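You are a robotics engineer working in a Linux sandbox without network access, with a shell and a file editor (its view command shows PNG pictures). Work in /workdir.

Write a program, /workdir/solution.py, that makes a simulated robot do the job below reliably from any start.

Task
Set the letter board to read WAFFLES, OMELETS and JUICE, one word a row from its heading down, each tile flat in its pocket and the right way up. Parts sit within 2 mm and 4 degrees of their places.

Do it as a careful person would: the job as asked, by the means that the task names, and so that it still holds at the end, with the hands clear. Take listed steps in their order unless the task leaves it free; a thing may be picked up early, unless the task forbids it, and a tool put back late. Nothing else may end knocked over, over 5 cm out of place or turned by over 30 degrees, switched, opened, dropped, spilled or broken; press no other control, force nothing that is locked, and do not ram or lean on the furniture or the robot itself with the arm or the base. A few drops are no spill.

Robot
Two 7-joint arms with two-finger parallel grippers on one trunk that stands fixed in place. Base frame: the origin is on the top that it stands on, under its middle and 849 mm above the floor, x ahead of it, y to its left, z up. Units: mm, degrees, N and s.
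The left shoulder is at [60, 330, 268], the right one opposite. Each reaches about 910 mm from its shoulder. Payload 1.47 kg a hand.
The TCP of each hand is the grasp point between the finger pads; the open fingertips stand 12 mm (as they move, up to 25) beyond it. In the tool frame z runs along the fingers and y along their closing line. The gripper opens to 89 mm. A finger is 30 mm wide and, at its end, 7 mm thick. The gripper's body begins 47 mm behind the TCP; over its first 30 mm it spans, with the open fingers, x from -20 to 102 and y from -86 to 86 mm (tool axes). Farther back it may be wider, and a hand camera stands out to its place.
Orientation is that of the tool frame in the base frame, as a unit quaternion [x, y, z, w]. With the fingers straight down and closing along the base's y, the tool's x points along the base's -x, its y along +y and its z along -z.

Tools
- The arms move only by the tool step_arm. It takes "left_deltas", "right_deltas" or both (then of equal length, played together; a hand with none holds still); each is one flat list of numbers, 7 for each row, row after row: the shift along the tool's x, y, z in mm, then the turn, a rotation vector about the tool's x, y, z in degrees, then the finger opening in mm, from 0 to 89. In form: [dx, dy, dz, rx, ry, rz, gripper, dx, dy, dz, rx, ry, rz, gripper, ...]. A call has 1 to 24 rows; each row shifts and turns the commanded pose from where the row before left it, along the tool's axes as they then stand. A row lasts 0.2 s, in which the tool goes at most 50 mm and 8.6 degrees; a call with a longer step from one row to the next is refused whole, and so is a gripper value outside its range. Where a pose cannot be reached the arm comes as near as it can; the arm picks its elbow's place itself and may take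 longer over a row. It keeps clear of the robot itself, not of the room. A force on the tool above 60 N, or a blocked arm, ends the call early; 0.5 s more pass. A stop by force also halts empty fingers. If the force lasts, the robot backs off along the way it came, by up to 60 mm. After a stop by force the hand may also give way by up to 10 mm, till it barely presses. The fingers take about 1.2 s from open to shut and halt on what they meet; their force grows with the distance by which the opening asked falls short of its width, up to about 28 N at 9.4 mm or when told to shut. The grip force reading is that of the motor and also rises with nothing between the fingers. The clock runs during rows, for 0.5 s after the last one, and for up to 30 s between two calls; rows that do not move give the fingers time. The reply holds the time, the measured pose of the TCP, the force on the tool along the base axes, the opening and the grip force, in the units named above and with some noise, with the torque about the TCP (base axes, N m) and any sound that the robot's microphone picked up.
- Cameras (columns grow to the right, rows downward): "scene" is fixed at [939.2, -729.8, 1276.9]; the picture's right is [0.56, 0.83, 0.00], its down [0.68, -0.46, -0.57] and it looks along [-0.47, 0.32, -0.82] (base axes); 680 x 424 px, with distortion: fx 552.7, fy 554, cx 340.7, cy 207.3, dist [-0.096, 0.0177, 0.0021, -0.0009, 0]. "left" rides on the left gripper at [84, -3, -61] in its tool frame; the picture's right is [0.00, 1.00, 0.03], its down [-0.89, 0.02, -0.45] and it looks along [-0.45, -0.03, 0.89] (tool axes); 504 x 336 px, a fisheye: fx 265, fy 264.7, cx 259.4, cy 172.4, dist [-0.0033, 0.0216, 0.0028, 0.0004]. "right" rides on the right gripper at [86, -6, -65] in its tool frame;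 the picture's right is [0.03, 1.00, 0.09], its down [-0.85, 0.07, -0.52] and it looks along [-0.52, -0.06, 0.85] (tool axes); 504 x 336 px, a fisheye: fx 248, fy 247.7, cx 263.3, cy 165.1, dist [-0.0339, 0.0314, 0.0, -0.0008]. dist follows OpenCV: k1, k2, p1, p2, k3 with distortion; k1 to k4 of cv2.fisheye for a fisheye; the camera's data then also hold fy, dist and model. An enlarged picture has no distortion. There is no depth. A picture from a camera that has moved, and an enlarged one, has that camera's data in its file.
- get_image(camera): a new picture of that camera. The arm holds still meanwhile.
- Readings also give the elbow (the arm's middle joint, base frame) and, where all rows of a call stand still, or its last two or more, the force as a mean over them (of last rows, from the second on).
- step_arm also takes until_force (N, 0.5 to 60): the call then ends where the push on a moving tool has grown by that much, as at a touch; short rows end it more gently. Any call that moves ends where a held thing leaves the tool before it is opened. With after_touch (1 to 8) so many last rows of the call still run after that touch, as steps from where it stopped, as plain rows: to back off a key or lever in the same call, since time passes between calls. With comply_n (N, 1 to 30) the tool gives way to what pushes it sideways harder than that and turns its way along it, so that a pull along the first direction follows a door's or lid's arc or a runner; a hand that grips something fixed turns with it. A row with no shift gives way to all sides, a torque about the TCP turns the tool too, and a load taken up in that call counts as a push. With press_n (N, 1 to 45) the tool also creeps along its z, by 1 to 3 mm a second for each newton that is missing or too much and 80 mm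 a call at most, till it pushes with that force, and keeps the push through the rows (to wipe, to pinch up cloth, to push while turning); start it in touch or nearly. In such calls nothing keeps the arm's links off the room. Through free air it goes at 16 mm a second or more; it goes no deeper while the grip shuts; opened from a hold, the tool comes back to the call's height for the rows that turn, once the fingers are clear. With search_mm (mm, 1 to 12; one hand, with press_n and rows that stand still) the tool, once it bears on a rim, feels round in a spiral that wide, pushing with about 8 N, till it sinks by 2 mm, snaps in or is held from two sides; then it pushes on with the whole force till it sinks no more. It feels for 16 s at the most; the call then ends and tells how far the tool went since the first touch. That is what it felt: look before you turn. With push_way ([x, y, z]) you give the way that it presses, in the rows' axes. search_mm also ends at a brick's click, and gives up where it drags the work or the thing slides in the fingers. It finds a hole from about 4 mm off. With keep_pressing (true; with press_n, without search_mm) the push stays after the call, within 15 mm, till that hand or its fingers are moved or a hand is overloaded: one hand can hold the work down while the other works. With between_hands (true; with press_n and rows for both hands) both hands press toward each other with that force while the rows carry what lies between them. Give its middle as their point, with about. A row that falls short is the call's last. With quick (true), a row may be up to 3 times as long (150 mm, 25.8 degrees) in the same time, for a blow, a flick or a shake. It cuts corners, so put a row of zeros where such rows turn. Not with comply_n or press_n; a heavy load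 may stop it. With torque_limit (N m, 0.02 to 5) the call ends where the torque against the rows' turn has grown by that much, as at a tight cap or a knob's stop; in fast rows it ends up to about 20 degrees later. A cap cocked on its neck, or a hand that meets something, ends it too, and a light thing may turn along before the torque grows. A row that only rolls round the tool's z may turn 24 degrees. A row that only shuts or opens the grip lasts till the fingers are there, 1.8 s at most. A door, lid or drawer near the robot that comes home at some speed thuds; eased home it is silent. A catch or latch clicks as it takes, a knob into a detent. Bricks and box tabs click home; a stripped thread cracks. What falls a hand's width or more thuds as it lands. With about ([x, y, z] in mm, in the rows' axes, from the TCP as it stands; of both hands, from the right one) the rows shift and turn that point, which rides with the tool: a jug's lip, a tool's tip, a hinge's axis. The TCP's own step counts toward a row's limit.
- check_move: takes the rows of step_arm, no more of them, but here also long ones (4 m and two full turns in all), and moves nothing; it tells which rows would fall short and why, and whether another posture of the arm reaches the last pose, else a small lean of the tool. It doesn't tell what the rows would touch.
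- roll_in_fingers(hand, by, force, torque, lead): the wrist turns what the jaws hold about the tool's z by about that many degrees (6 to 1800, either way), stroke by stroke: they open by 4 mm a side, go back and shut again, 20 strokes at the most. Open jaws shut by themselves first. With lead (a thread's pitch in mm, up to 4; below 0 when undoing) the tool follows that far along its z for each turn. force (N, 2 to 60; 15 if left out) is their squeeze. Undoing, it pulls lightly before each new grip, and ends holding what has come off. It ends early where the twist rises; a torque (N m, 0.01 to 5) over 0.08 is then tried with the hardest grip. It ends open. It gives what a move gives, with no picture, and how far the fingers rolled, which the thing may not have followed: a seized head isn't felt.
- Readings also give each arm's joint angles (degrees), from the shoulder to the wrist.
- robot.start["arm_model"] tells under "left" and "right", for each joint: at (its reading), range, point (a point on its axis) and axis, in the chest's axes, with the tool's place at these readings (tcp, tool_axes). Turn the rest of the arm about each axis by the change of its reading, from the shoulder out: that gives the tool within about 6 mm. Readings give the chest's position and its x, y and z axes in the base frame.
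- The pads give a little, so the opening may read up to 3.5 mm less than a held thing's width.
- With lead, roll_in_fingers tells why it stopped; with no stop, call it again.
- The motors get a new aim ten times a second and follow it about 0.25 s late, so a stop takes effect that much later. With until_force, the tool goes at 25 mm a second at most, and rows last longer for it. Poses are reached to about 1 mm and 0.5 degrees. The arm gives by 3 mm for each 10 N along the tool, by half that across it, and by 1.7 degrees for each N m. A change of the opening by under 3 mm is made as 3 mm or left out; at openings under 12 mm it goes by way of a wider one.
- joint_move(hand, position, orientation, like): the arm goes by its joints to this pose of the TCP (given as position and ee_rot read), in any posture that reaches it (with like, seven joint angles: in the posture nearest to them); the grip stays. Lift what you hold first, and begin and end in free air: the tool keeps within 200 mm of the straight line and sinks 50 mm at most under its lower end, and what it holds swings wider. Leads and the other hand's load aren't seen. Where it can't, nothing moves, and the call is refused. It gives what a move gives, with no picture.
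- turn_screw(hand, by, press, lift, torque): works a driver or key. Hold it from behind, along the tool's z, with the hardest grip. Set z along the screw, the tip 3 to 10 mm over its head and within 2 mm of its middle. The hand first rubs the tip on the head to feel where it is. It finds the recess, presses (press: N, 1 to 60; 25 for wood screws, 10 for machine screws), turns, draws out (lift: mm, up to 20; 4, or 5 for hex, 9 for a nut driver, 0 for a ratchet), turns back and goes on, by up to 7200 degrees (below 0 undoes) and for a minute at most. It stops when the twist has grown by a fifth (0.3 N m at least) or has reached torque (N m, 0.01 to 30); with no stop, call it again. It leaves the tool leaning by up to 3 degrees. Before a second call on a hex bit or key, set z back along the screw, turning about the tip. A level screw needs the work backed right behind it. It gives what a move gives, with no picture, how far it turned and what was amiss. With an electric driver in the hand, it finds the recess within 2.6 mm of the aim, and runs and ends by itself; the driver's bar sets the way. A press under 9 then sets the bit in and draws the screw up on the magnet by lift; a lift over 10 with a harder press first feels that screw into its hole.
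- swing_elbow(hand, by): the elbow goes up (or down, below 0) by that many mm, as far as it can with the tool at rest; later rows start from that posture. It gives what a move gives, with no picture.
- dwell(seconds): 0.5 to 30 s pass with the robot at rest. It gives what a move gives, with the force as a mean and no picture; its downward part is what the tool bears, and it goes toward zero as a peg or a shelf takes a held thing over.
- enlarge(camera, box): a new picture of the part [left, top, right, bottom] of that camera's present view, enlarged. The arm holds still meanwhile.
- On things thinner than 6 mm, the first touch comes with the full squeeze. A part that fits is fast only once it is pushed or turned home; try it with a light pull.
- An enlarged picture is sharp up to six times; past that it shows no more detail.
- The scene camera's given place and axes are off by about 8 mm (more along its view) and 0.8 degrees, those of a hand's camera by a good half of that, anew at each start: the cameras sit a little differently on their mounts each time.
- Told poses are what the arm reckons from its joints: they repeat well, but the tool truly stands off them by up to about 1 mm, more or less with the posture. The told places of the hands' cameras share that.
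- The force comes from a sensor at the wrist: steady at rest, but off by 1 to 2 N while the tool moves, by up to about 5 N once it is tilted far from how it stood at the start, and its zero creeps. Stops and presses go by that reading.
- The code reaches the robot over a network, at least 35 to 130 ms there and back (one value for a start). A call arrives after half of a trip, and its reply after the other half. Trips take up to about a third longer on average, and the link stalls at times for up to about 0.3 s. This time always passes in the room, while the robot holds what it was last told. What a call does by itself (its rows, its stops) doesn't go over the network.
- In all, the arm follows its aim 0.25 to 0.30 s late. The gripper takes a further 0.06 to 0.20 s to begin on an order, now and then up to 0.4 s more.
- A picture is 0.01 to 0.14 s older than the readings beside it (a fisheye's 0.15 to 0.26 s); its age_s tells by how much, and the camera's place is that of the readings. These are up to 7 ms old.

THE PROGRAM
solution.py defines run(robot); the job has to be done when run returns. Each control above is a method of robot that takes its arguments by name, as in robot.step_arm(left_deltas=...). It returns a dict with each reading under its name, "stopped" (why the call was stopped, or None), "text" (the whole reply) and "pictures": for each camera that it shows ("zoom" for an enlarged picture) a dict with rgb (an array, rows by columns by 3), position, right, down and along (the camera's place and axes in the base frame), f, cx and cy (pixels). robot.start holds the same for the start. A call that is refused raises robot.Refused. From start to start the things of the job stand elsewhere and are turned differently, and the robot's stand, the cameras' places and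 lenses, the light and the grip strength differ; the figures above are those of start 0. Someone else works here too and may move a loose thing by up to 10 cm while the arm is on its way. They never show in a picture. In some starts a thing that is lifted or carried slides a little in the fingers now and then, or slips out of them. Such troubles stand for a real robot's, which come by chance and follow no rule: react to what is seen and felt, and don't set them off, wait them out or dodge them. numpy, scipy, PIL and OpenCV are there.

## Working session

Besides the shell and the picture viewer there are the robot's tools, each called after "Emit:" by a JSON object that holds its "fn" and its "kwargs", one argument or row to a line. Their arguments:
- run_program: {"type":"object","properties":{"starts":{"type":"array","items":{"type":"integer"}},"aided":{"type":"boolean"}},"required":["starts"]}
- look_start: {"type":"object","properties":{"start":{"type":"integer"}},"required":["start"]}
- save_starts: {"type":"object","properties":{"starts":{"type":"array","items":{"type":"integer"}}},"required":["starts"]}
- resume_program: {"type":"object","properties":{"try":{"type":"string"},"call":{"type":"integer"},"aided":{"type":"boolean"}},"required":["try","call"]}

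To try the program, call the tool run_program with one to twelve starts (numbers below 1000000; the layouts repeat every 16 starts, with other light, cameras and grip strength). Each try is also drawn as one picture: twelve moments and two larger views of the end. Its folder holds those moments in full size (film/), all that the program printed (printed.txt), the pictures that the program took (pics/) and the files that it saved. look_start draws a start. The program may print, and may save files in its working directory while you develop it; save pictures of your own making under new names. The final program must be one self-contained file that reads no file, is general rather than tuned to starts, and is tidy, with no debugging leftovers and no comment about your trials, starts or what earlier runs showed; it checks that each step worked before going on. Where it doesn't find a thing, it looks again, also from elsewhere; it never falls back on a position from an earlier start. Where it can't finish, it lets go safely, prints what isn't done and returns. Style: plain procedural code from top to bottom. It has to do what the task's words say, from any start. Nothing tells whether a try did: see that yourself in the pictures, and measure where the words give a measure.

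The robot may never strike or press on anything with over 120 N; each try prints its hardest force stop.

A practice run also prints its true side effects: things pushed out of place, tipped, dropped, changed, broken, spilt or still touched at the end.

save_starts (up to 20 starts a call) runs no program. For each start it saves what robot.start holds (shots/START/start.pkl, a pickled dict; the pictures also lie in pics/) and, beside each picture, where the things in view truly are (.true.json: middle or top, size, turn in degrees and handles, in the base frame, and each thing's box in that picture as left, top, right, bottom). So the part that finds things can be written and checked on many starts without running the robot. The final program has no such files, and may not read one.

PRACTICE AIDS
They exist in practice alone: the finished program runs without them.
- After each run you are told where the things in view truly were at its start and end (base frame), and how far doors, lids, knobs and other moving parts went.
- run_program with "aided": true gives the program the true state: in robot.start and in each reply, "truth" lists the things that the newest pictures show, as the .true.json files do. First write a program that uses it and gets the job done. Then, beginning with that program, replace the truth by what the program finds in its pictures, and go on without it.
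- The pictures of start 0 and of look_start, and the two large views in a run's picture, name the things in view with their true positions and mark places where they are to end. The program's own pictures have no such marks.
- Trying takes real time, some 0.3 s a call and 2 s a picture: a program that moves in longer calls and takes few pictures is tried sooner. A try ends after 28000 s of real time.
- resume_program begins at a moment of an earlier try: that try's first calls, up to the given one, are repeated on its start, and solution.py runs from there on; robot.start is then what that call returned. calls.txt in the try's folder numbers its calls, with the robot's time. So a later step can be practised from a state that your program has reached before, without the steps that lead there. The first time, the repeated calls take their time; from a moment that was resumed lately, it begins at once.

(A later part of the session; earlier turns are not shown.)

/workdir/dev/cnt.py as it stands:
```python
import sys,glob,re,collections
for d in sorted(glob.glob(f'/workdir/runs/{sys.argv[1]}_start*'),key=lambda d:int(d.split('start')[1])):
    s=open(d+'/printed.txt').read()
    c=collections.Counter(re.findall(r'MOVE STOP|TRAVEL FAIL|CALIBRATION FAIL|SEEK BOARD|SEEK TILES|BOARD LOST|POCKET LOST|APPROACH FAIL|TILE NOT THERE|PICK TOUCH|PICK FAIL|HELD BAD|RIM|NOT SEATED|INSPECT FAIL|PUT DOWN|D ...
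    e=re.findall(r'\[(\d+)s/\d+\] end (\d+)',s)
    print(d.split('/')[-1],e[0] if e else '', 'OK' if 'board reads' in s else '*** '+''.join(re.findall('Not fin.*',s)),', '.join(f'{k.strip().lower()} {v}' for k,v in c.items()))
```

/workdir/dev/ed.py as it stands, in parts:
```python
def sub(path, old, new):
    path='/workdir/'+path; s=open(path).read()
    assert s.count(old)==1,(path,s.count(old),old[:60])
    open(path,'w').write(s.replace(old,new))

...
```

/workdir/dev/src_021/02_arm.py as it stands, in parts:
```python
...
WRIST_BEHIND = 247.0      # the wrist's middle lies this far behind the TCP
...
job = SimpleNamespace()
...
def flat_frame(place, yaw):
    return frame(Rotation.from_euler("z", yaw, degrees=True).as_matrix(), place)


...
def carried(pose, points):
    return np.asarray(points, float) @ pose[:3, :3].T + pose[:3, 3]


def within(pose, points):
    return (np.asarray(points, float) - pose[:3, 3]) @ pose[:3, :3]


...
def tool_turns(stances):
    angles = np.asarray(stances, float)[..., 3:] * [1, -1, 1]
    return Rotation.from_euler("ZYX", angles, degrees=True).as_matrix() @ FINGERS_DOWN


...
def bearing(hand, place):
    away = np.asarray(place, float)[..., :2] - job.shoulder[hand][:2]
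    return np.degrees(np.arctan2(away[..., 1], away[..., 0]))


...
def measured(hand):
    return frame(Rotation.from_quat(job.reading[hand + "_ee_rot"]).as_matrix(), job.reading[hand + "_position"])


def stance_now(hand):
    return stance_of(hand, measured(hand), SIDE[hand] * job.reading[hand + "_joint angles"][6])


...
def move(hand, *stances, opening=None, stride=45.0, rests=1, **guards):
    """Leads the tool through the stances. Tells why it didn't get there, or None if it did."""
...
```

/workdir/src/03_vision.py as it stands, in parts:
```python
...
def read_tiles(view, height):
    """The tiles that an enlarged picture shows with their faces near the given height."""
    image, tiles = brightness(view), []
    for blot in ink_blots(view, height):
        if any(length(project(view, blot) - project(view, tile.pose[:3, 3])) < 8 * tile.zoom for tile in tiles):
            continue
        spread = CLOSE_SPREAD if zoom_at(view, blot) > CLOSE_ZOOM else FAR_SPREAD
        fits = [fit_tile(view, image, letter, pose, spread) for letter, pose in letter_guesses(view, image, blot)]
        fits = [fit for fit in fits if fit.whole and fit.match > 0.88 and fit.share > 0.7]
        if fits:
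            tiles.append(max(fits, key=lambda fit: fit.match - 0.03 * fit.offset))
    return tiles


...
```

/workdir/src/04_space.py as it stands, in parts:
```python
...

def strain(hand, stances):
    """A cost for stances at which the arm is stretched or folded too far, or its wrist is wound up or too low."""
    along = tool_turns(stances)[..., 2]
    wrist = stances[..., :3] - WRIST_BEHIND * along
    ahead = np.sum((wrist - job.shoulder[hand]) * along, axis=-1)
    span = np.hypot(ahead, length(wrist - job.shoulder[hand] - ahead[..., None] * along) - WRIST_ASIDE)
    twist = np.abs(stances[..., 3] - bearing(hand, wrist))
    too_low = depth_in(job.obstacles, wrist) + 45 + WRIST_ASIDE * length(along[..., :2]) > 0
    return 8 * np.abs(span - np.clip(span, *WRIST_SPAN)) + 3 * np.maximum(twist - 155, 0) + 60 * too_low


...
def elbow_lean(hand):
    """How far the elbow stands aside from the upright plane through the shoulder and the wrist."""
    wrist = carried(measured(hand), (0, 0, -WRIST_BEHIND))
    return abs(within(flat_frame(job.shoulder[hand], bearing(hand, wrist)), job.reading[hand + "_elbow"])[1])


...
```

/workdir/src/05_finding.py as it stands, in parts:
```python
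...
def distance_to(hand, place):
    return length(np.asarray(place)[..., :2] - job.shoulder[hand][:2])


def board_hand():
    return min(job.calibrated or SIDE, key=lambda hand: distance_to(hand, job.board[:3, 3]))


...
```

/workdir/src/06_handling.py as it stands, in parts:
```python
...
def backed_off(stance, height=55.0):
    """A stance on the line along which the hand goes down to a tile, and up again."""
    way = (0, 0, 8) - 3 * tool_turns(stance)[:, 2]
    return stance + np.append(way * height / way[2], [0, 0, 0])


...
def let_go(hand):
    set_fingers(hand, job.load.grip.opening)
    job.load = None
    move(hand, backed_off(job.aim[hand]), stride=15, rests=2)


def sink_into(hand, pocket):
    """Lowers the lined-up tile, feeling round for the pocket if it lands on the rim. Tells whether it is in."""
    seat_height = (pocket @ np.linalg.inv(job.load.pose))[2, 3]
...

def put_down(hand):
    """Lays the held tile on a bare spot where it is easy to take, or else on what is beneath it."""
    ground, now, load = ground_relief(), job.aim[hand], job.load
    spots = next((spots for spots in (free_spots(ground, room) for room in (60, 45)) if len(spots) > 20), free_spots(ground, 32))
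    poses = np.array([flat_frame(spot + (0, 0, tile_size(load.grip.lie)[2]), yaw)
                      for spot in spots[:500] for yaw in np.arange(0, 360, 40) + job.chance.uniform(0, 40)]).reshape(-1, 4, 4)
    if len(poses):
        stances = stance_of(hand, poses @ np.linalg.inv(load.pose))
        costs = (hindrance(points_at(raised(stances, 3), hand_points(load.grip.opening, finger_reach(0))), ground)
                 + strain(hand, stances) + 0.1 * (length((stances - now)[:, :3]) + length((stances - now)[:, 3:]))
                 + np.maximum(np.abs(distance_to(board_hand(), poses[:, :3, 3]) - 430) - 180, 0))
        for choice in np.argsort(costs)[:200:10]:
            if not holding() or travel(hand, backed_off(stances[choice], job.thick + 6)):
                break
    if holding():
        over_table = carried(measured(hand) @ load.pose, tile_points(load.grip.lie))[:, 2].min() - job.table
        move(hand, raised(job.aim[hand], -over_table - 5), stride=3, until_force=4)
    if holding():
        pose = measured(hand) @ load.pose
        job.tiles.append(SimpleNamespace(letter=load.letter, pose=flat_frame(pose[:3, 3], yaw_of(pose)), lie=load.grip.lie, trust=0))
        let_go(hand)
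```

Emit:
{"fn": "run_program", "kwargs": {
  "starts": [13,9,10,4],
  "aided": true
}}

```text
start 13: the program ran to its end; ended at 670 s after 450 calls; force stops 0; side effects: none; picture: runs/022_start13/film.png
truly, at the start (base frame, mm): letter board middle [337.0, -31.0, 4.0], turned -94.0 degrees; letter tile middle [311.0, 273.0, 3.0], turned 99.0 degrees; letter tile middle [237.0, 302.0, 3.0], turned 22.0 degrees; letter tile middle [520.0, 186.0, 3.0], turned -147.0 degrees; letter tile middle [213.0, -278.0, 3.0], turned -64.0 degrees; letter tile middle [266.0, -361.0, 3.0], turned 82.0 degrees; letter tile middle [344.0, -302.0, 3.0], turned -3.0 degrees; letter tile middle [322.0, -229.0, 3.0], turned 84.0 degrees; letter tile middle [176.0, 161.0, 3.0], turned -28.0 degrees; letter tile middle [523.0, -304.0, 3.0], turned -66.0 degrees; letter tile middle [485.0, 353.0, 3.0], turned 165.0 degrees; letter tile middle [389.0, 225.0, 3.0], turned -176.0 degrees; letter tile middle [442.0, 255.0, 3.0], turned 53.0 degrees; letter tile middle [394.0, -228.0, 3.0], turned -98.0 degrees; letter tile middle [109.0, -425.0, 3.0], turned -39.0 degrees; letter tile middle [339.0, 215.0, 3.0], turned 165.0 degrees
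truly, at the end (base frame, mm): letter board middle [337.0, -32.0, 4.0], turned -94.0 degrees; letter tile middle [384.0, 87.0, 13.0], turned -94.0 degrees; letter tile middle [237.0, 302.0, 3.0], turned 22.0 degrees; letter tile middle [520.0, 186.0, 3.0], turned -147.0 degrees; letter tile middle [213.0, -278.0, 3.0], turned -64.0 degrees; letter tile middle [375.0, -75.0, 13.0], turned -92.0 degrees; letter tile middle [372.0, -115.0, 13.0], turned -94.0 degrees; letter tile middle [370.0, -156.0, 13.0], turned -93.0 degrees; letter tile middle [176.0, 161.0, 3.0], turned -28.0 degrees; letter tile middle [327.0, 50.0, 13.0], turned -93.0 degrees; letter tile middle [485.0, 353.0, 3.0], turned 165.0 degrees; letter tile middle [389.0, 225.0, 3.0], turned -176.0 degrees; letter tile middle [319.0, -72.0, 13.0], turned -93.0 degrees; letter tile middle [478.0, -240.0, 3.0], turned 9.0 degrees; letter tile middle [109.0, -425.0, 3.0], turned -39.0 degrees; letter tile middle [339.0, 215.0, 3.0], turned 165.0 degrees

start 9: the program ran to its end; ended at 683 s after 479 calls; force stops 0; side effects: none; picture: runs/022_start9/film.png
truly, at the start (base frame, mm): letter board middle [328.0, -18.0, 6.0], turned 91.0 degrees; letter tile middle [318.0, 188.0, 5.0], turned -160.0 degrees; letter tile middle [552.0, -180.0, 5.0], turned -149.0 degrees; letter tile middle [218.0, 193.0, 5.0], turned 114.0 degrees; letter tile middle [203.0, -226.0, 5.0], turned 166.0 degrees; letter tile middle [261.0, 360.0, 5.0], turned 101.0 degrees; letter tile middle [540.0, -316.0, 5.0], turned -168.0 degrees; letter tile middle [359.0, 240.0, 5.0], turned 179.0 degrees; letter tile middle [283.0, -292.0, 5.0], turned 0.0 degrees; letter tile middle [578.0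, 376.0, 5.0], turned 116.0 degrees; letter tile middle [394.0, -311.0, 5.0], turned -89.0 degrees; letter tile middle [100.0, -233.0, 5.0], turned -120.0 degrees; letter tile middle [518.0, 234.0, 5.0], turned -18.0 degrees; letter tile middle [557.0, -255.0, 5.0], turned 105.0 degrees; letter tile middle [571.0, 140.0, 5.0], turned 102.0 degrees; letter tile middle [279.0, -360.0, 5.0], turned 158.0 degrees
truly, at the end (base frame, mm): letter board middle [327.0, -17.0, 6.0], turned 91.0 degrees; letter tile middle [287.0, -143.0, 15.0], turned 91.0 degrees; letter tile middle [552.0, -180.0, 5.0], turned -149.0 degrees; letter tile middle [286.0, -59.0, 15.0], turned 90.0 degrees; letter tile middle [285.0, -17.0, 15.0], turned 91.0 degrees; letter tile middle [284.0, 25.0, 15.0], turned 91.0 degrees; letter tile middle [540.0, -316.0, 5.0], turned -168.0 degrees; letter tile middle [284.0, 108.0, 15.0], turned 90.0 degrees; letter tile middle [283.0, -292.0, 5.0], turned 0.0 degrees; letter tile middle [578.0, 376.0, 5.0], turned 116.0 degrees; letter tile middle [394.0, -311.0, 5.0], turned -89.0 degrees; letter tile middle [100.0, -233.0, 5.0], turned -120.0 degrees; letter tile middle [285.0, 67.0, 15.0], turned 91.0 degrees; letter tile middle [557.0, -255.0, 5.0], turned 105.0 degrees; letter tile middle [571.0, 140.0, 5.0], turned 102.0 degrees; letter tile middle [279.0, -360.0, 5.0], turned 158.0 degrees

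start 10: the program ran to its end; ended at 568 s after 438 calls; force stops 0; side effects: none; picture: runs/022_start10/film.png
truly, at the start (base frame, mm): letter board middle [315.0, 397.0, 5.0], turned -78.0 degrees; letter tile middle [213.0, 662.0, 4.0], turned -170.0 degrees; letter tile middle [123.0, 444.0, 4.0], turned -150.0 degrees; letter tile middle [548.0, 242.0, 4.0], turned -58.0 degrees; letter tile middle [111.0, 564.0, 4.0], turned -26.0 degrees; letter tile middle [344.0, 160.0, 4.0], turned 90.0 degrees; letter tile middle [286.0, 601.0, 4.0], turned -55.0 degrees; letter tile middle [48.0, 591.0, 4.0], turned -54.0 degrees; letter tile middle [108.0, 244.0, 4.0], turned -155.0 degrees; letter tile middle [366.0, 599.0, 4.0], turned 0.0 degrees; letter tile middle [114.0, 682.0, 4.0], turned -152.0 degrees; letter tile middle [504.0, 318.0, 4.0], turned -44.0 degrees; letter tile middle [417.0, 196.0, 4.0], turned -70.0 degrees; letter tile middle [231.0, 109.0, 4.0], turned -75.0 degrees; letter tile middle [173.0, 596.0, 4.0], turned -58.0 degrees; letter tile middle [289.0, 665.0, 4.0], turned 166.0 degrees
truly, at the end (base frame, mm): letter board middle [314.0, 397.0, 5.0], turned -78.0 degrees; letter tile middle [213.0, 662.0, 4.0], turned -170.0 degrees; letter tile middle [123.0, 444.0, 4.0], turned -150.0 degrees; letter tile middle [548.0, 242.0, 4.0], turned -58.0 degrees; letter tile middle [343.0, 442.0, 13.0], turned -77.0 degrees; letter tile middle [300.0, 393.0, 13.0], turned -78.0 degrees; letter tile middle [292.0, 431.0, 13.0], turned -78.0 degrees; letter tile middle [48.0, 591.0, 4.0], turned -54.0 degrees; letter tile middle [108.0, 244.0, 4.0], turned -155.0 degrees; letter tile middle [366.0, 599.0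, 4.0], turned 0.0 degrees; letter tile middle [114.0, 682.0, 4.0], turned -152.0 degrees; letter tile middle [360.0, 367.0, 13.0], turned -78.0 degrees; letter tile middle [460.0, 23.0, 4.0], turned -101.0 degrees; letter tile middle [231.0, 109.0, 4.0], turned -75.0 degrees; letter tile middle [377.0, 293.0, 13.0], turned -78.0 degrees; letter tile middle [289.0, 665.0, 4.0], turned 166.0 degrees

start 4: the program ran to its end; ended at 607 s after 464 calls; force stops 0; side effects: none; picture: runs/022_start4/film.png
truly, at the start (base frame, mm): letter board middle [382.0, 47.0, 8.0], turned 92.0 degrees; letter tile middle [620.0, 255.0, 6.0], turned -173.0 degrees; letter tile middle [123.0, -244.0, 6.0], turned 109.0 degrees; letter tile middle [617.0, 543.0, 6.0], turned 154.0 degrees; letter tile middle [403.0, -348.0, 6.0], turned -162.0 degrees; letter tile middle [307.0, -286.0, 6.0], turned 139.0 degrees; letter tile middle [503.0, 278.0, 6.0], turned -176.0 degrees; letter tile middle [417.0, -264.0, 6.0], turned 167.0 degrees; letter tile middle [358.0, -200.0, 6.0], turned 80.0 degrees; letter tile middle [591.0, -253.0, 6.0], turned -63.0 degrees; letter tile middle [515.0, 365.0, 6.0], turned -115.0 degrees; letter tile middle [372.0, 458.0, 6.0], turned 173.0 degrees; letter tile middle [208.0, 269.0, 6.0], turned -54.0 degrees; letter tile middle [94.0, 192.0, 6.0], turned 112.0 degrees; letter tile middle [203.0, -152.0, 6.0], turned 159.0 degrees; letter tile middle [420.0, -196.0, 6.0], turned -179.0 degrees
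truly, at the end (base frame, mm): letter board middle [382.0, 47.0, 8.0], turned 92.0 degrees; letter tile middle [620.0, 255.0, 6.0], turned -173.0 degrees; letter tile middle [123.0, -244.0, 6.0], turned 109.0 degrees; letter tile middle [617.0, 543.0, 6.0], turned 154.0 degrees; letter tile middle [403.0, -348.0, 6.0], turned -162.0 degrees; letter tile middle [307.0, -286.0, 6.0], turned 139.0 degrees; letter tile middle [503.0, 278.0, 6.0], turned -176.0 degrees; letter tile middle [396.0, 199.0, 18.0], turned 92.0 degrees; letter tile middle [260.0, -226.0, 6.0], turned -93.0 degrees; letter tile middle [403.0, -53.0, 18.0], turned 91.0 degrees; letter tile middle [515.0, 365.0, 6.0], turned -115.0 degrees; letter tile middle [372.0, 458.0, 6.0], turned 173.0 degrees; letter tile middle [208.0, 269.0, 6.0], turned -54.0 degrees; letter tile middle [94.0, 192.0, 6.0], turned 112.0 degrees; letter tile middle [327.0, 197.0, 18.0], turned 92.0 degrees; letter tile middle [471.0, -51.0, 18.0], turned 92.0 degrees
```

```bash
cd /workdir; python dev/cnt.py 022; for n in 13 4; do echo == $n; grep -vE "mount|feel|  held|  board|  pocket|elbow|^ *$" runs/022_start$n/printed.txt | sed -E 's/np.float64//g; s/array//g; s/ +/ /g; s/nope.*//' | cut -c1-150; done
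```

```text
022_start4 ('607', '7') *** Not finished, as enough. Letters not set: W A F F L E O E L E T E rim 3, search 3, put down 4, travel fail 2, move stop 2, blank 3, seek tiles 1, elbow 4
022_start9 ('683', '7') *** Not finished, as enough. Letters not set: A O M E L E T S J U I E elbow 7, rim 4, search 4, put down 4, blank 3, travel fail 1, move stop 1, lifted 4, seek tiles 2, tile not there 1, aim fail 1
022_start10 ('568', '7') *** Not finished, as enough. Letters not set: W A F O M E T S J I C E rim 7, search 7, put down 4, blank 3, elbow 6, seek tiles 2, lifted 2, move stop 1, travel fail 1, dropped 1
022_start13 ('670', '7') *** Not finished, as enough. Letters not set: A F F O L T S J U I C E elbow 2, rim 5, search 5, put down 4, blank 3, move stop 4, travel fail 2, seek tiles 1, lifted 1
== 13
[185s/260] survey 19 missing thick 13.12 table -3.47 spots 1013 ['left', 'right']
[193s/268] take S [ 321.1 -229.4 10.1 0. 0. 84.3] right grip [ 0. 0. 16. 0. -0. 0.] 37 50 pocket 6 cost 12 
[215s/294] insert dz 3.59 drift [ 0.1 0. -0. ] RIM [ 0.1 0.42 -6.85 -0.09 0.02 -0.15]
[233s/316] SEARCH 17.5 [ 0.5 0. -3.4 1.38 0.09 -0.08] [-1.3, -1.2, 4.4] None
[236s/321] seated 6 S 0.993 [-0.38 -0.3 0.18 -0.32 -0.08 1.02] tries 3 side 1
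[236s/321] OVERTURN T
[244s/328] take [ 393. -228. 10.1 -0. -0. -97.8] right grip [ 12. 0. 17. 0. -30. 0.] 37 50 pocket None cost -7 
[263s/349] PUT DOWN right [ 381.14 -240.15 78.33 -26.62 59.94 -0.13]
[270s/354] BLANK (2, 1, 0) [ 415.94 -257.59 25.83 0. 0. -26.73] -> ((2, 1, 0), ([ 414.67, -258.52, 27.42, -1.07, 0.51, -26.7 ]), (0.99), (3.3))
[276s/359] take [ 414.7 -258.5 27.4 -1.1 0.5 -26.7] right grip [ 20. 0. 4. 0. -30. 0.] 37 50 pocket None cost -4 
[295s/378] PUT DOWN right [ 401.11 -273.82 76.52 -9.17 59.9 0.52]
[300s/383] MOVE STOP right the arm fell short goal [ 387.66 -559.33 410. -35. 0. 0. ] now [ 395.3 -276.3 408.6 -29.44 13.42 0.44] [-97.1, -42.9, 58.0,
[300s/383] TRAVEL FAIL right [ 387.66 -559.33 410. -35. 0. 0. ] [ 395.3 -276.3 408.6 -29.44 13.42 0.44]
[306s/388] OVERTURNED
[312s/400] SEEK TILES T -> T [('', ([ 439., -281., 17., -0., -1., 172.]))]
[319s/407] BLANK (0, 1, 2) [ 439.16 -280.98 16.91 -0.42 -0.52 172.1 ] -> ((0, 1, 2), ([ 435.64, -279.3 , 9.41, 0.58, 0.52, 172.45]), (1.0), (3.7))
[326s/412] take [ 435.6 -279.3 9.4 0.6 0.5 172.5] right grip [-12. 0. 17. 180. -30. 0.] 37 50 pocket None cost -4 
[344s/431] PUT DOWN right [ 418.67 -245.24 77.15 -18.85 60.04 -0.28]
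[361s/446] BLANK (2, 1, 0) [ 455.47 -258.07 24.66 0. 0. -19.09] -> ((2, 1, 0), ([ 454.82, -258.39, 27.24, 0.18, 0.24, -18.36]), (1.0), (3.5))
[368s/452] take [ 454.8 -258.4 27.2 0.2 0.2 -18.4] right grip [ 20. 0. 4. 0. -30. 0.] 37 50 pocket None cost 32 
[381s/466] lifted right [88. 87. 86. 80. 49. 48. 46. 44. 43. 43.] LOAD
[387s/472] MOVE STOP right the arm fell short goal [ 442.37 -246.06 77. 9.91 59.96 -0.42] now [ 446.7 -246.2 59.6 10.08 59.8 -0.5 ] [-54.1, 2.4, 66.9,
[387s/472] PUT DOWN right [ 446.7 -246.2 59.6 10.08 59.8 -0.5 ]
[407s/488] take E [ 343.7 -302.4 10.7 0. 0. -3.1] right grip [ 0. 0. 16. 0. -0. 0.] 37 50 pocket 5 cost 12 
[428s/512] insert dz 0.56 drift [0.3 0.4 0. ] [-0.4 0.45 -9.88 -0.07 -0.08 -0.13]
[431s/515] seated 5 E 0.993 [-0.1 -0.46 0.31 -0.33 -0.11 -0.11] tries 2 side 0
[437s/522] take M [ 522.1 -303.3 10.1 0. 0. -66.3] right grip [ 0. 0. 16. 0. -0. 0.] 37 50 pocket 8 cost 12 
[455s/543] insert dz 4.62 drift [ 0.5 -0.5 0. ] RIM [ 0.38 0.45 -5.81 0.24 -0.06 0.27]
[472s/567] SEARCH 17.2 [-0.4 -0.7 -4. 0.65 0.59 -0.55] [-1.4, -0.9, 4.6] None
[476s/572] seated 8 M 0.991 [ 0.39 -0.84 0.43 -0.36 -0.13 0.89] tries 1 side 1
[482s/578] take E [394.7 174.3 10.4 0. 0. -82.6] right grip [ 0. 0. 16. 0. -0. 0.] 37 50 pocket 9 cost 12 
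[503s/602] insert dz 4.91 drift [0.1 0.3 0. ] RIM [ 0.05 0.19 -5.53 -0.05 0.04 -0.05]
[520s/626] SEARCH 17.0 [-0.2 -1. -4.5 -0.32 0.33 -0.15] [-0.8, 0.1, 3.0] None
[523s/629] seated 9 E 0.993 [ 0.32 -0.84 0.99 -0.32 -0.09 -0.29] tries 4 side 0
[529s/635] take W [309.9 272.4 10.3 0. 0. 98.8] right grip [ 0. 0. 16. 180. -0. 0.] 37 50 pocket 0 cost 12 
[556s/664] insert dz 0.59 drift [-0.1 0.5 0.08] [-0.87 -0.23 -9.85 -0.32 0.1 -0.12]
[559s/667] seated 0 W 0.994 [ 0.88 -0.69 0.33 -0.26 0.04 -0.01] tries 4 side 180
[566s/674] take E [441.6 255.4 10.5 0. 0. 53.1] right grip [ 0. 0. 16. 0. -0. 0.] 37 50 pocket 11 cost 12 
[585s/695] insert dz 4.61 drift [ 0. 0.2 -0.08] RIM [-0.18 -0.07 -5.83 -0.22 0.16 0.27]
[603s/721] SEARCH 17.2 [-0.2 -1.1 -4. 0.97 0.73 -0.06] [-0.3, -0.8, 6.0] None
[606s/725] seated 11 E 0.993 [ 0.61 0.08 0.42 -0.29 -0.15 1.08] tries 1 side 1
[609s/727] MOVE STOP right the arm fell short goal [ 265.32 -358.92 91.22 -98.26 0. 0. ] now [ 259.9 -358. 89.7 -99.24 0.01 -0.16] [8.2, -50.1, -23.1,
[620s/737] take L [ 265.7 -360.1 10.4 0. 0. 81.8] right grip [ 0. 0. 16. 0. -0. 0.] 37 50 pocket 4 cost 12 
[640s/758] insert dz 5.3 drift [-0.1 -0.3 -0. ] RIM [ 0.57 0.19 -5.13 0.03 -0.23 -0.2 ]
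[657s/783] SEARCH 17.2 [-0.1 -0.9 -4.6 1.71 0.02 -0.81] [-1.2, -3.1, 7.1] None
[660s/787] seated 4 L 0.995 [ 0.29 -0.36 0.75 -0.22 -0.17 1.27] tries 2 side 1
Not finished, as enough. Letters not set: A F F O L T S J U I C E
[667s/792] MOVE STOP right the arm fell short goal [ 387.66 -559.33 410. -35. 0. 0. ] now [ 382. -558.7 408.4 -35.38 -0.25 0.04] [77.5, -64.8, -47.7, 
[667s/792] TRAVEL FAIL right [ 387.66 -559.33 410. -35. 0. 0. ] [ 382. -558.7 408.4 -35.38 -0.25 0.04]
[670s/795] end 7 55 checks
== 4
[171s/244] survey 19 missing thick 15.14 table -0.87 spots 791 ['right', 'left']
[178s/250] take U [605.7 -70.2 14.8 0. 0. -48.9] left grip [ 0. 0. 13. 0. -0. 0.] 46 59 pocket 15 cost 10 
[204s/281] insert dz 5.45 drift [0. 0.1 0. ] RIM [ 0.14 -0.1 -6.29 0.1 -0. -0.08]
[216s/297] SEARCH 12.1 [-0.6 1.1 -4.7 0.65 0.26 0.56] [-0.5, -0.6, 0.8] it sank and bears again, or is held from two sides; the commanded pose is now 
[219s/301] seated 15 U 0.992 [ 0.47 -0.29 0.47 0.16 -0.06 0.98] tries 5 side 1
[219s/301] OVERTURN O
[227s/308] take [ 357.9 -199.2 14.8 0. 0. 80.2] left grip [ 8. 0. 14. 0. -30. 0.] 46 59 pocket None cost -7 
[249s/333] PUT DOWN left [ 222.33 -201.18 80.57 -26.8 60.07 0.13]
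[249s/339] TRAVEL FAIL left [387.56 559.43 410. 35. 0. 0. ] [ 222.33 -201.18 80.57 -26.8 60.07 0.13]
[251s/340] MOVE STOP left the arm fell short goal [ 222.33 -201.18 350. -26.8 0. 0. ] now [ 221.2 -200.9 163.6 -26.92 41.98 -0.2 ] [94.2, 10.6, -13.7,
[264s/352] BLANK (2, 1, 0) [ 255.44 -217.93 35.76 0. 0. -26.69] -> ((2, 1, 0), ([ 255.59, -218.42, 36.26, -0.36, 0.24, -27.06]), (1.0), (3.3))
[271s/357] take [ 255.6 -218.4 36.3 -0.4 0.2 -27.1] right grip [ 19. 0. 3. 0. -30. 0.] 46 59 pocket None cost -1 
[290s/379] PUT DOWN right [ 229.08 -191.65 81.12 -42.45 59.97 0.28]
[290s/379] OVERTURNED
[297s/390] SEEK TILES O -> O [('', ([ 256., -216., 15., 0., -0., 138.]))]
[306s/399] BLANK (0, 1, 2) [ 256.4 -216.13 14.79 0.06 -0.32 138. ] -> ((0, 1, 2), ([ 255.78, -216.43, 14.55, 0.06, 0.02, 138.03]), (1.0), (3.4))
[313s/404] take [ 255.8 -216.4 14.6 0.1 0. 138. ] right grip [ 8. 0. 14. 0. -30. 0.] 46 59 pocket None cost -4 
[332s/425] PUT DOWN right [ 256.57 -261.94 82.03 85.9 60.01 0.17]
[339s/431] BLANK (2, 1, 0) [ 259.13 -225.15 37.3 0. 0. 86.01] -> ((2, 1, 0), ([ 258.61, -226.42, 36.37, -0.45, -0.17, 85.58]), (1.0), (3.8))
[344s/436] take [ 258.6 -226.4 36.4 -0.5 -0.2 85.6] right grip [ 19. 0. 3. 0. -30. 0.] 46 59 pocket None cost -4 
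[363s/456] PUT DOWN right [ 257.61 -262.59 81.53 87.19 59.84 -0.16]
[387s/477] take S [ 203.3 -152.5 15.6 0. 0. 158.4] right grip [ 0. 0. 13. 180. -0. 0.] 46 59 pocket 6 cost 10 
[408s/502] insert dz 0.78 drift [ 0. 1.1 -0. ] [ 1.38 0.24 -10.95 0.06 0.2 0.06]
[411s/506] seated 6 S 0.992 [ 0.33 0.3 0.44 0.09 -0.06 0.04] tries 3 side -180
[418s/513] take I [361.8 292.2 16.3 0. 0. 89.3] right grip [ 0. 0. 13. 180. -0. 0.] 46 59 pocket 16 cost 10 
[437s/536] insert dz 4.73 drift [ 0.4 -0.3 0.16] RIM [-0.23 -0.33 -7. 0.06 0.09 -0.02]
[454s/561] SEARCH 17.2 [-0.6 -0.8 -4.1 -0.49 -0.16 0.16] [5.2, 0.5, 4.2] None
[458s/565] MOVE STOP right the arm fell short goal [467.66 49.3 96.6 -88.87 0. 0.16] now [463.8 49.1 92.7 -88.87 0. 0.16] [21.0, 27.2, 24.8, 106.9, -1
[458s/565] seated 16 I 0.994 [-0.34 0.24 0.43 0.1 -0.08 -0.31] tries 2 side 180
[465s/572] take C [ 505.5 -207.3 16.3 0. 0. 163.1] right grip [ 0. 0. 13. 180. -0. 0.] 46 59 pocket 17 cost 10 
[493s/605] insert dz 0.37 drift [ 0.3 0.5 -0. ] [ 0.64 -0.57 -11.36 0.06 0. 0.18]
[496s/608] seated 17 C 0.992 [ 0.02 0.51 0.39 0.09 -0.02 0.09] tries 5 side -180
[504s/615] take J [ 419.9 -196. 15.8 -0. -0. -179.7] right grip [ 0. 0. 13. 180. -0. 0.] 46 59 pocket 14 cost 10 
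[522s/635] insert dz 0.53 drift [ 0.7 0. -0. ] [ 0.14 -0.72 -11.21 0.03 -0.1 0.09]
[525s/639] seated 14 J 0.993 [ 0.38 0.46 0.51 0.06 -0.14 0.02] tries 1 side -180
[531s/644] take M [ 590.3 -252.7 16.2 0. 0. -62.8] right grip [ 0. 0. 13. 0. -0. 0.] 46 59 pocket 8 cost 10 
[559s/675] insert dz 6.61 drift [ 0.5 -0.4 0. ] RIM [-0.65 -0.33 -5.13 -0.32 0.32 -0.07]
[562s/679] SEARCH 2.5 [ 0. 1.9 -5.5 -0.49 0.33 0.16] [0.0, 0.0, 0.8] it sank and bears again, or is held from two sides; the commanded pose is now the
[565s/682] seated 8 M 0.99 [ 0.29 0.27 1.01 -0.1 0.04 -0.54] tries 6 side 0
[573s/689] take S [ 416.8 -264. 15.7 0. 0. 166.7] right grip [ 0. 0. 13. 180. -0. 0.] 46 59 pocket 13 cost 10 
[597s/717] insert dz 0.39 drift [-0.4 0. 0.16] [ 0.37 0.65 -11.34 0.15 0.16 0.04]
[600s/720] seated 13 S 0.992 [ 0.17 -0.63 0.32 0.09 -0.09 -0.11] tries 3 side -180
Not finished, as enough. Letters not set: W A F F L E O E L E T E
[600s/723] TRAVEL FAIL right [ 387.56 -559.43 410. -35. 0. 0. ] [395.24 199.48 96.8 -88.22 0.41 0.4 ]
[607s/727] end 7 63 checks
```

```bash
cd /workdir/dev; for n in 9 10; do echo == $n; grep -E "OVERT|BLANK|SEEK|FAIL|STOP|NOT|DROP|PUT" ../runs/022_start$n/printed.txt | sed -E 's/np.float64//g; s/array//g; s/ +/ /g; s/nope.*//' | cut -c1-165; done; python - <<'E'
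from ed import *
V='src/03_vision.py'; S='src/04_space.py'; F='src/05_finding.py'; H='src/06_handling.py'; J='src/07_job.py'
sub(V,'''        fits = [fit for fit in fits if fit.whole and fit.match > 0.88 and fit.share > 0.7]
''','''        # Any dark streak is somewhat like an I.
        fits = [fit for fit in fits if fit.whole and fit.match > (0.94 if fit.letter == "I" else 0.88) and fit.share > 0.7]
''')
sub(H,'''    move(hand, backed_off(job.aim[hand]), stride=15, rests=2)


def sink''','''    move(hand, backed_off(job.aim[hand]), stride=15, rests=2)
    job.aim[hand] = stance_now(hand)


def sink''')
sub(H,'''                 + np.maximum(np.abs(distance_to(board_hand(), poses[:, :3, 3]) - 430) - 180, 0))
''','''                 + remoteness(board_hand(), poses[:, :3, 3]) + 0.5 * remoteness(hand, wrist_of(stances)))
''')
sub(H,'''def put_down(''','''def remoteness(hand, places):
    """How far the places lie outside the zone in front of the robot in which this arm moves freely."""
    return np.maximum(np.abs(distance_to(hand, places) - 440) - 150, 0) + np.maximum(170 - places[..., 0], 0)


def put_down(''')
sub(S,'''def strain(''','''def wrist_of(stances):
    return stances[..., :3] - WRIST_BEHIND * tool_turns(stances)[..., 2]


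def strain(''')
sub(S,'''    along = tool_turns(stances)[..., 2]
    wrist = stances[..., :3] - WRIST_BEHIND * along
''','''    along, wrist = tool_turns(stances)[..., 2], wrist_of(stances)
''')
sub(S,'''    wrist = carried(measured(hand), (0, 0, -WRIST_BEHIND))
    return abs(within(flat_frame(job.shoulder[hand], bearing(hand, wrist)), job.reading[hand + "_elbow"])[1])
''','''    plane = flat_frame(job.shoulder[hand], bearing(hand, wrist_of(job.aim[hand])))
    return abs(within(plane, job.reading[hand + "_elbow"])[1])
''')
E
cd ..; ./build.sh
```

```text
== 9
[246s/326] OVERTURN E
[278s/361] PUT DOWN left [511.05 102.86 80.35 -78.71 60.12 -0.06]
[286s/368] BLANK (2, 1, 0) [518.63 64.68 28.86 0. 0. -78.76] -> ((2, 1, 0), ([518.68, 63.35, 29.81, -0.78, -0.12, -78.51]), (1.0), (3.3))
[286s/373] TRAVEL FAIL left [387.76 559.33 410. 35. 0. 0. ] [468.92 97.3 90.42 -30.04 20.04 0.01]
[290s/375] MOVE STOP left the arm fell short goal [468.92 97.3 350. -30.04 0. 0. ] now [468.1 96.9 341.5 -29.91 0.8 0.1 ] [36.2, 34.7, -14.5, 50.5, -171.8, -94.7, 17
[323s/407] PUT DOWN right [500.91 94.81 82.43 -60.48 59.98 -0.18]
[323s/407] OVERTURNED
[332s/422] SEEK TILES E -> E [('E', ([ 395., -312., 14., 0., 0., -89.])), ('E', ([ 540., -317., 14., -0., -0., -168.])), ('E', ([518., 233., 13., 0., 0., -18.])), ('
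[341s/430] BLANK (0, 1, 2) [519.32 63.39 13.13 -0.79 -1.61 119.68] -> ((0, 1, 2), ([518.55, 61.98, 11.09, -0.16, 0.01, 119.61]), (1.0), (4.4))
[369s/456] PUT DOWN right [494.91 25.09 79.3 54.54 59.94 0.01]
[375s/462] BLANK (2, 1, 0) [517.39 56.68 27.78 0. 0. 54.55] -> ((2, 1, 0), ([517.3 , 55.81, 29.58, -0.82, 0.25, 54.7 ]), (1.0), (3.7))
[419s/501] PUT DOWN left [497.36 92.89 79.17 -55.87 59.86 0.26]
[604s/714] TILE NOT THERE I [274.67 284.14 13.29 0. 0. 170.02]
[604s/714] AIM FAIL I
[610s/724] SEEK TILES EI -> E [('E', ([ 395., -312., 14., 0., 0., -89.])), ('E', ([ 540., -317., 14., -0., -0., -168.])), ('', ([517., 65., 10., 0., 0., -56.])), ('I
== 10
[174s/259] OVERTURN E
[200s/285] PUT DOWN left [416.64 184.01 80.1 -85.58 60.06 -0.02]
[207s/291] BLANK (2, 1, 0) [419.77 144.58 26.2 0. 0. -85.61] -> ((2, 1, 0), ([419.42, 143.66, 27.01, -0.6 , 0.26, -85.91]), (1.0), (3.5))
[231s/315] PUT DOWN left [432.66 137.41 79.62 -78.92 60.05 -0.03]
[244s/325] OVERTURNED
[251s/338] SEEK TILES E -> E [('E', ([ 115., 682., 12., -0., -0., -153.])), ('E', ([286., 601., 12., 0., 0., -56.])), ('E', ([381., 46., 12., 0., 0., 121.])), ('', (
[258s/345] BLANK (0, 1, 2) [448.46 99.24 28.85 0.06 1.54 101.5 ] -> ((0, 1, 2), ([438.73, 103.19, 9.9 , 0.17, -0.52, 101.2 ]), (1.0), (2.8))
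[282s/368] PUT DOWN left [456.95 104.14 79.35 -85.09 59.84 0.07]
[290s/376] BLANK (2, 1, 0) [460.51 64.7 25.11 0. 0. -85.03] -> ((2, 1, 0), ([460.03, 64.73, 27.25, -0.32, 0.2 , -85.52]), (1.0), (3.4))
[316s/400] PUT DOWN left [ 467.25 56.97 79.52 -101.21 60.01 0.1 ]
[448s/553] MOVE STOP left stopped in row 15 (left hand): the held thing left the tool; the commanded pose is now the measured one goal [372.02 313.08 59.32 -77.82 0.
[448s/553] TRAVEL FAIL left [372.02 313.08 58.7 -77.82 0. 0. ] [344.1 349. 60.4 -76.03 0.09 0.07]
[448s/553] DROPPED S [344.1 349. 60.4]
[455s/566] SEEK TILES ES -> E [('S', ([ 50., 592., 14., 0., 0., -54.])), ('E', ([ 115., 682., 12., -0., -0., -153.])), ('', ([ 461., 24., 10., -0., -0., -101.])), ('
1686 solution.py
```

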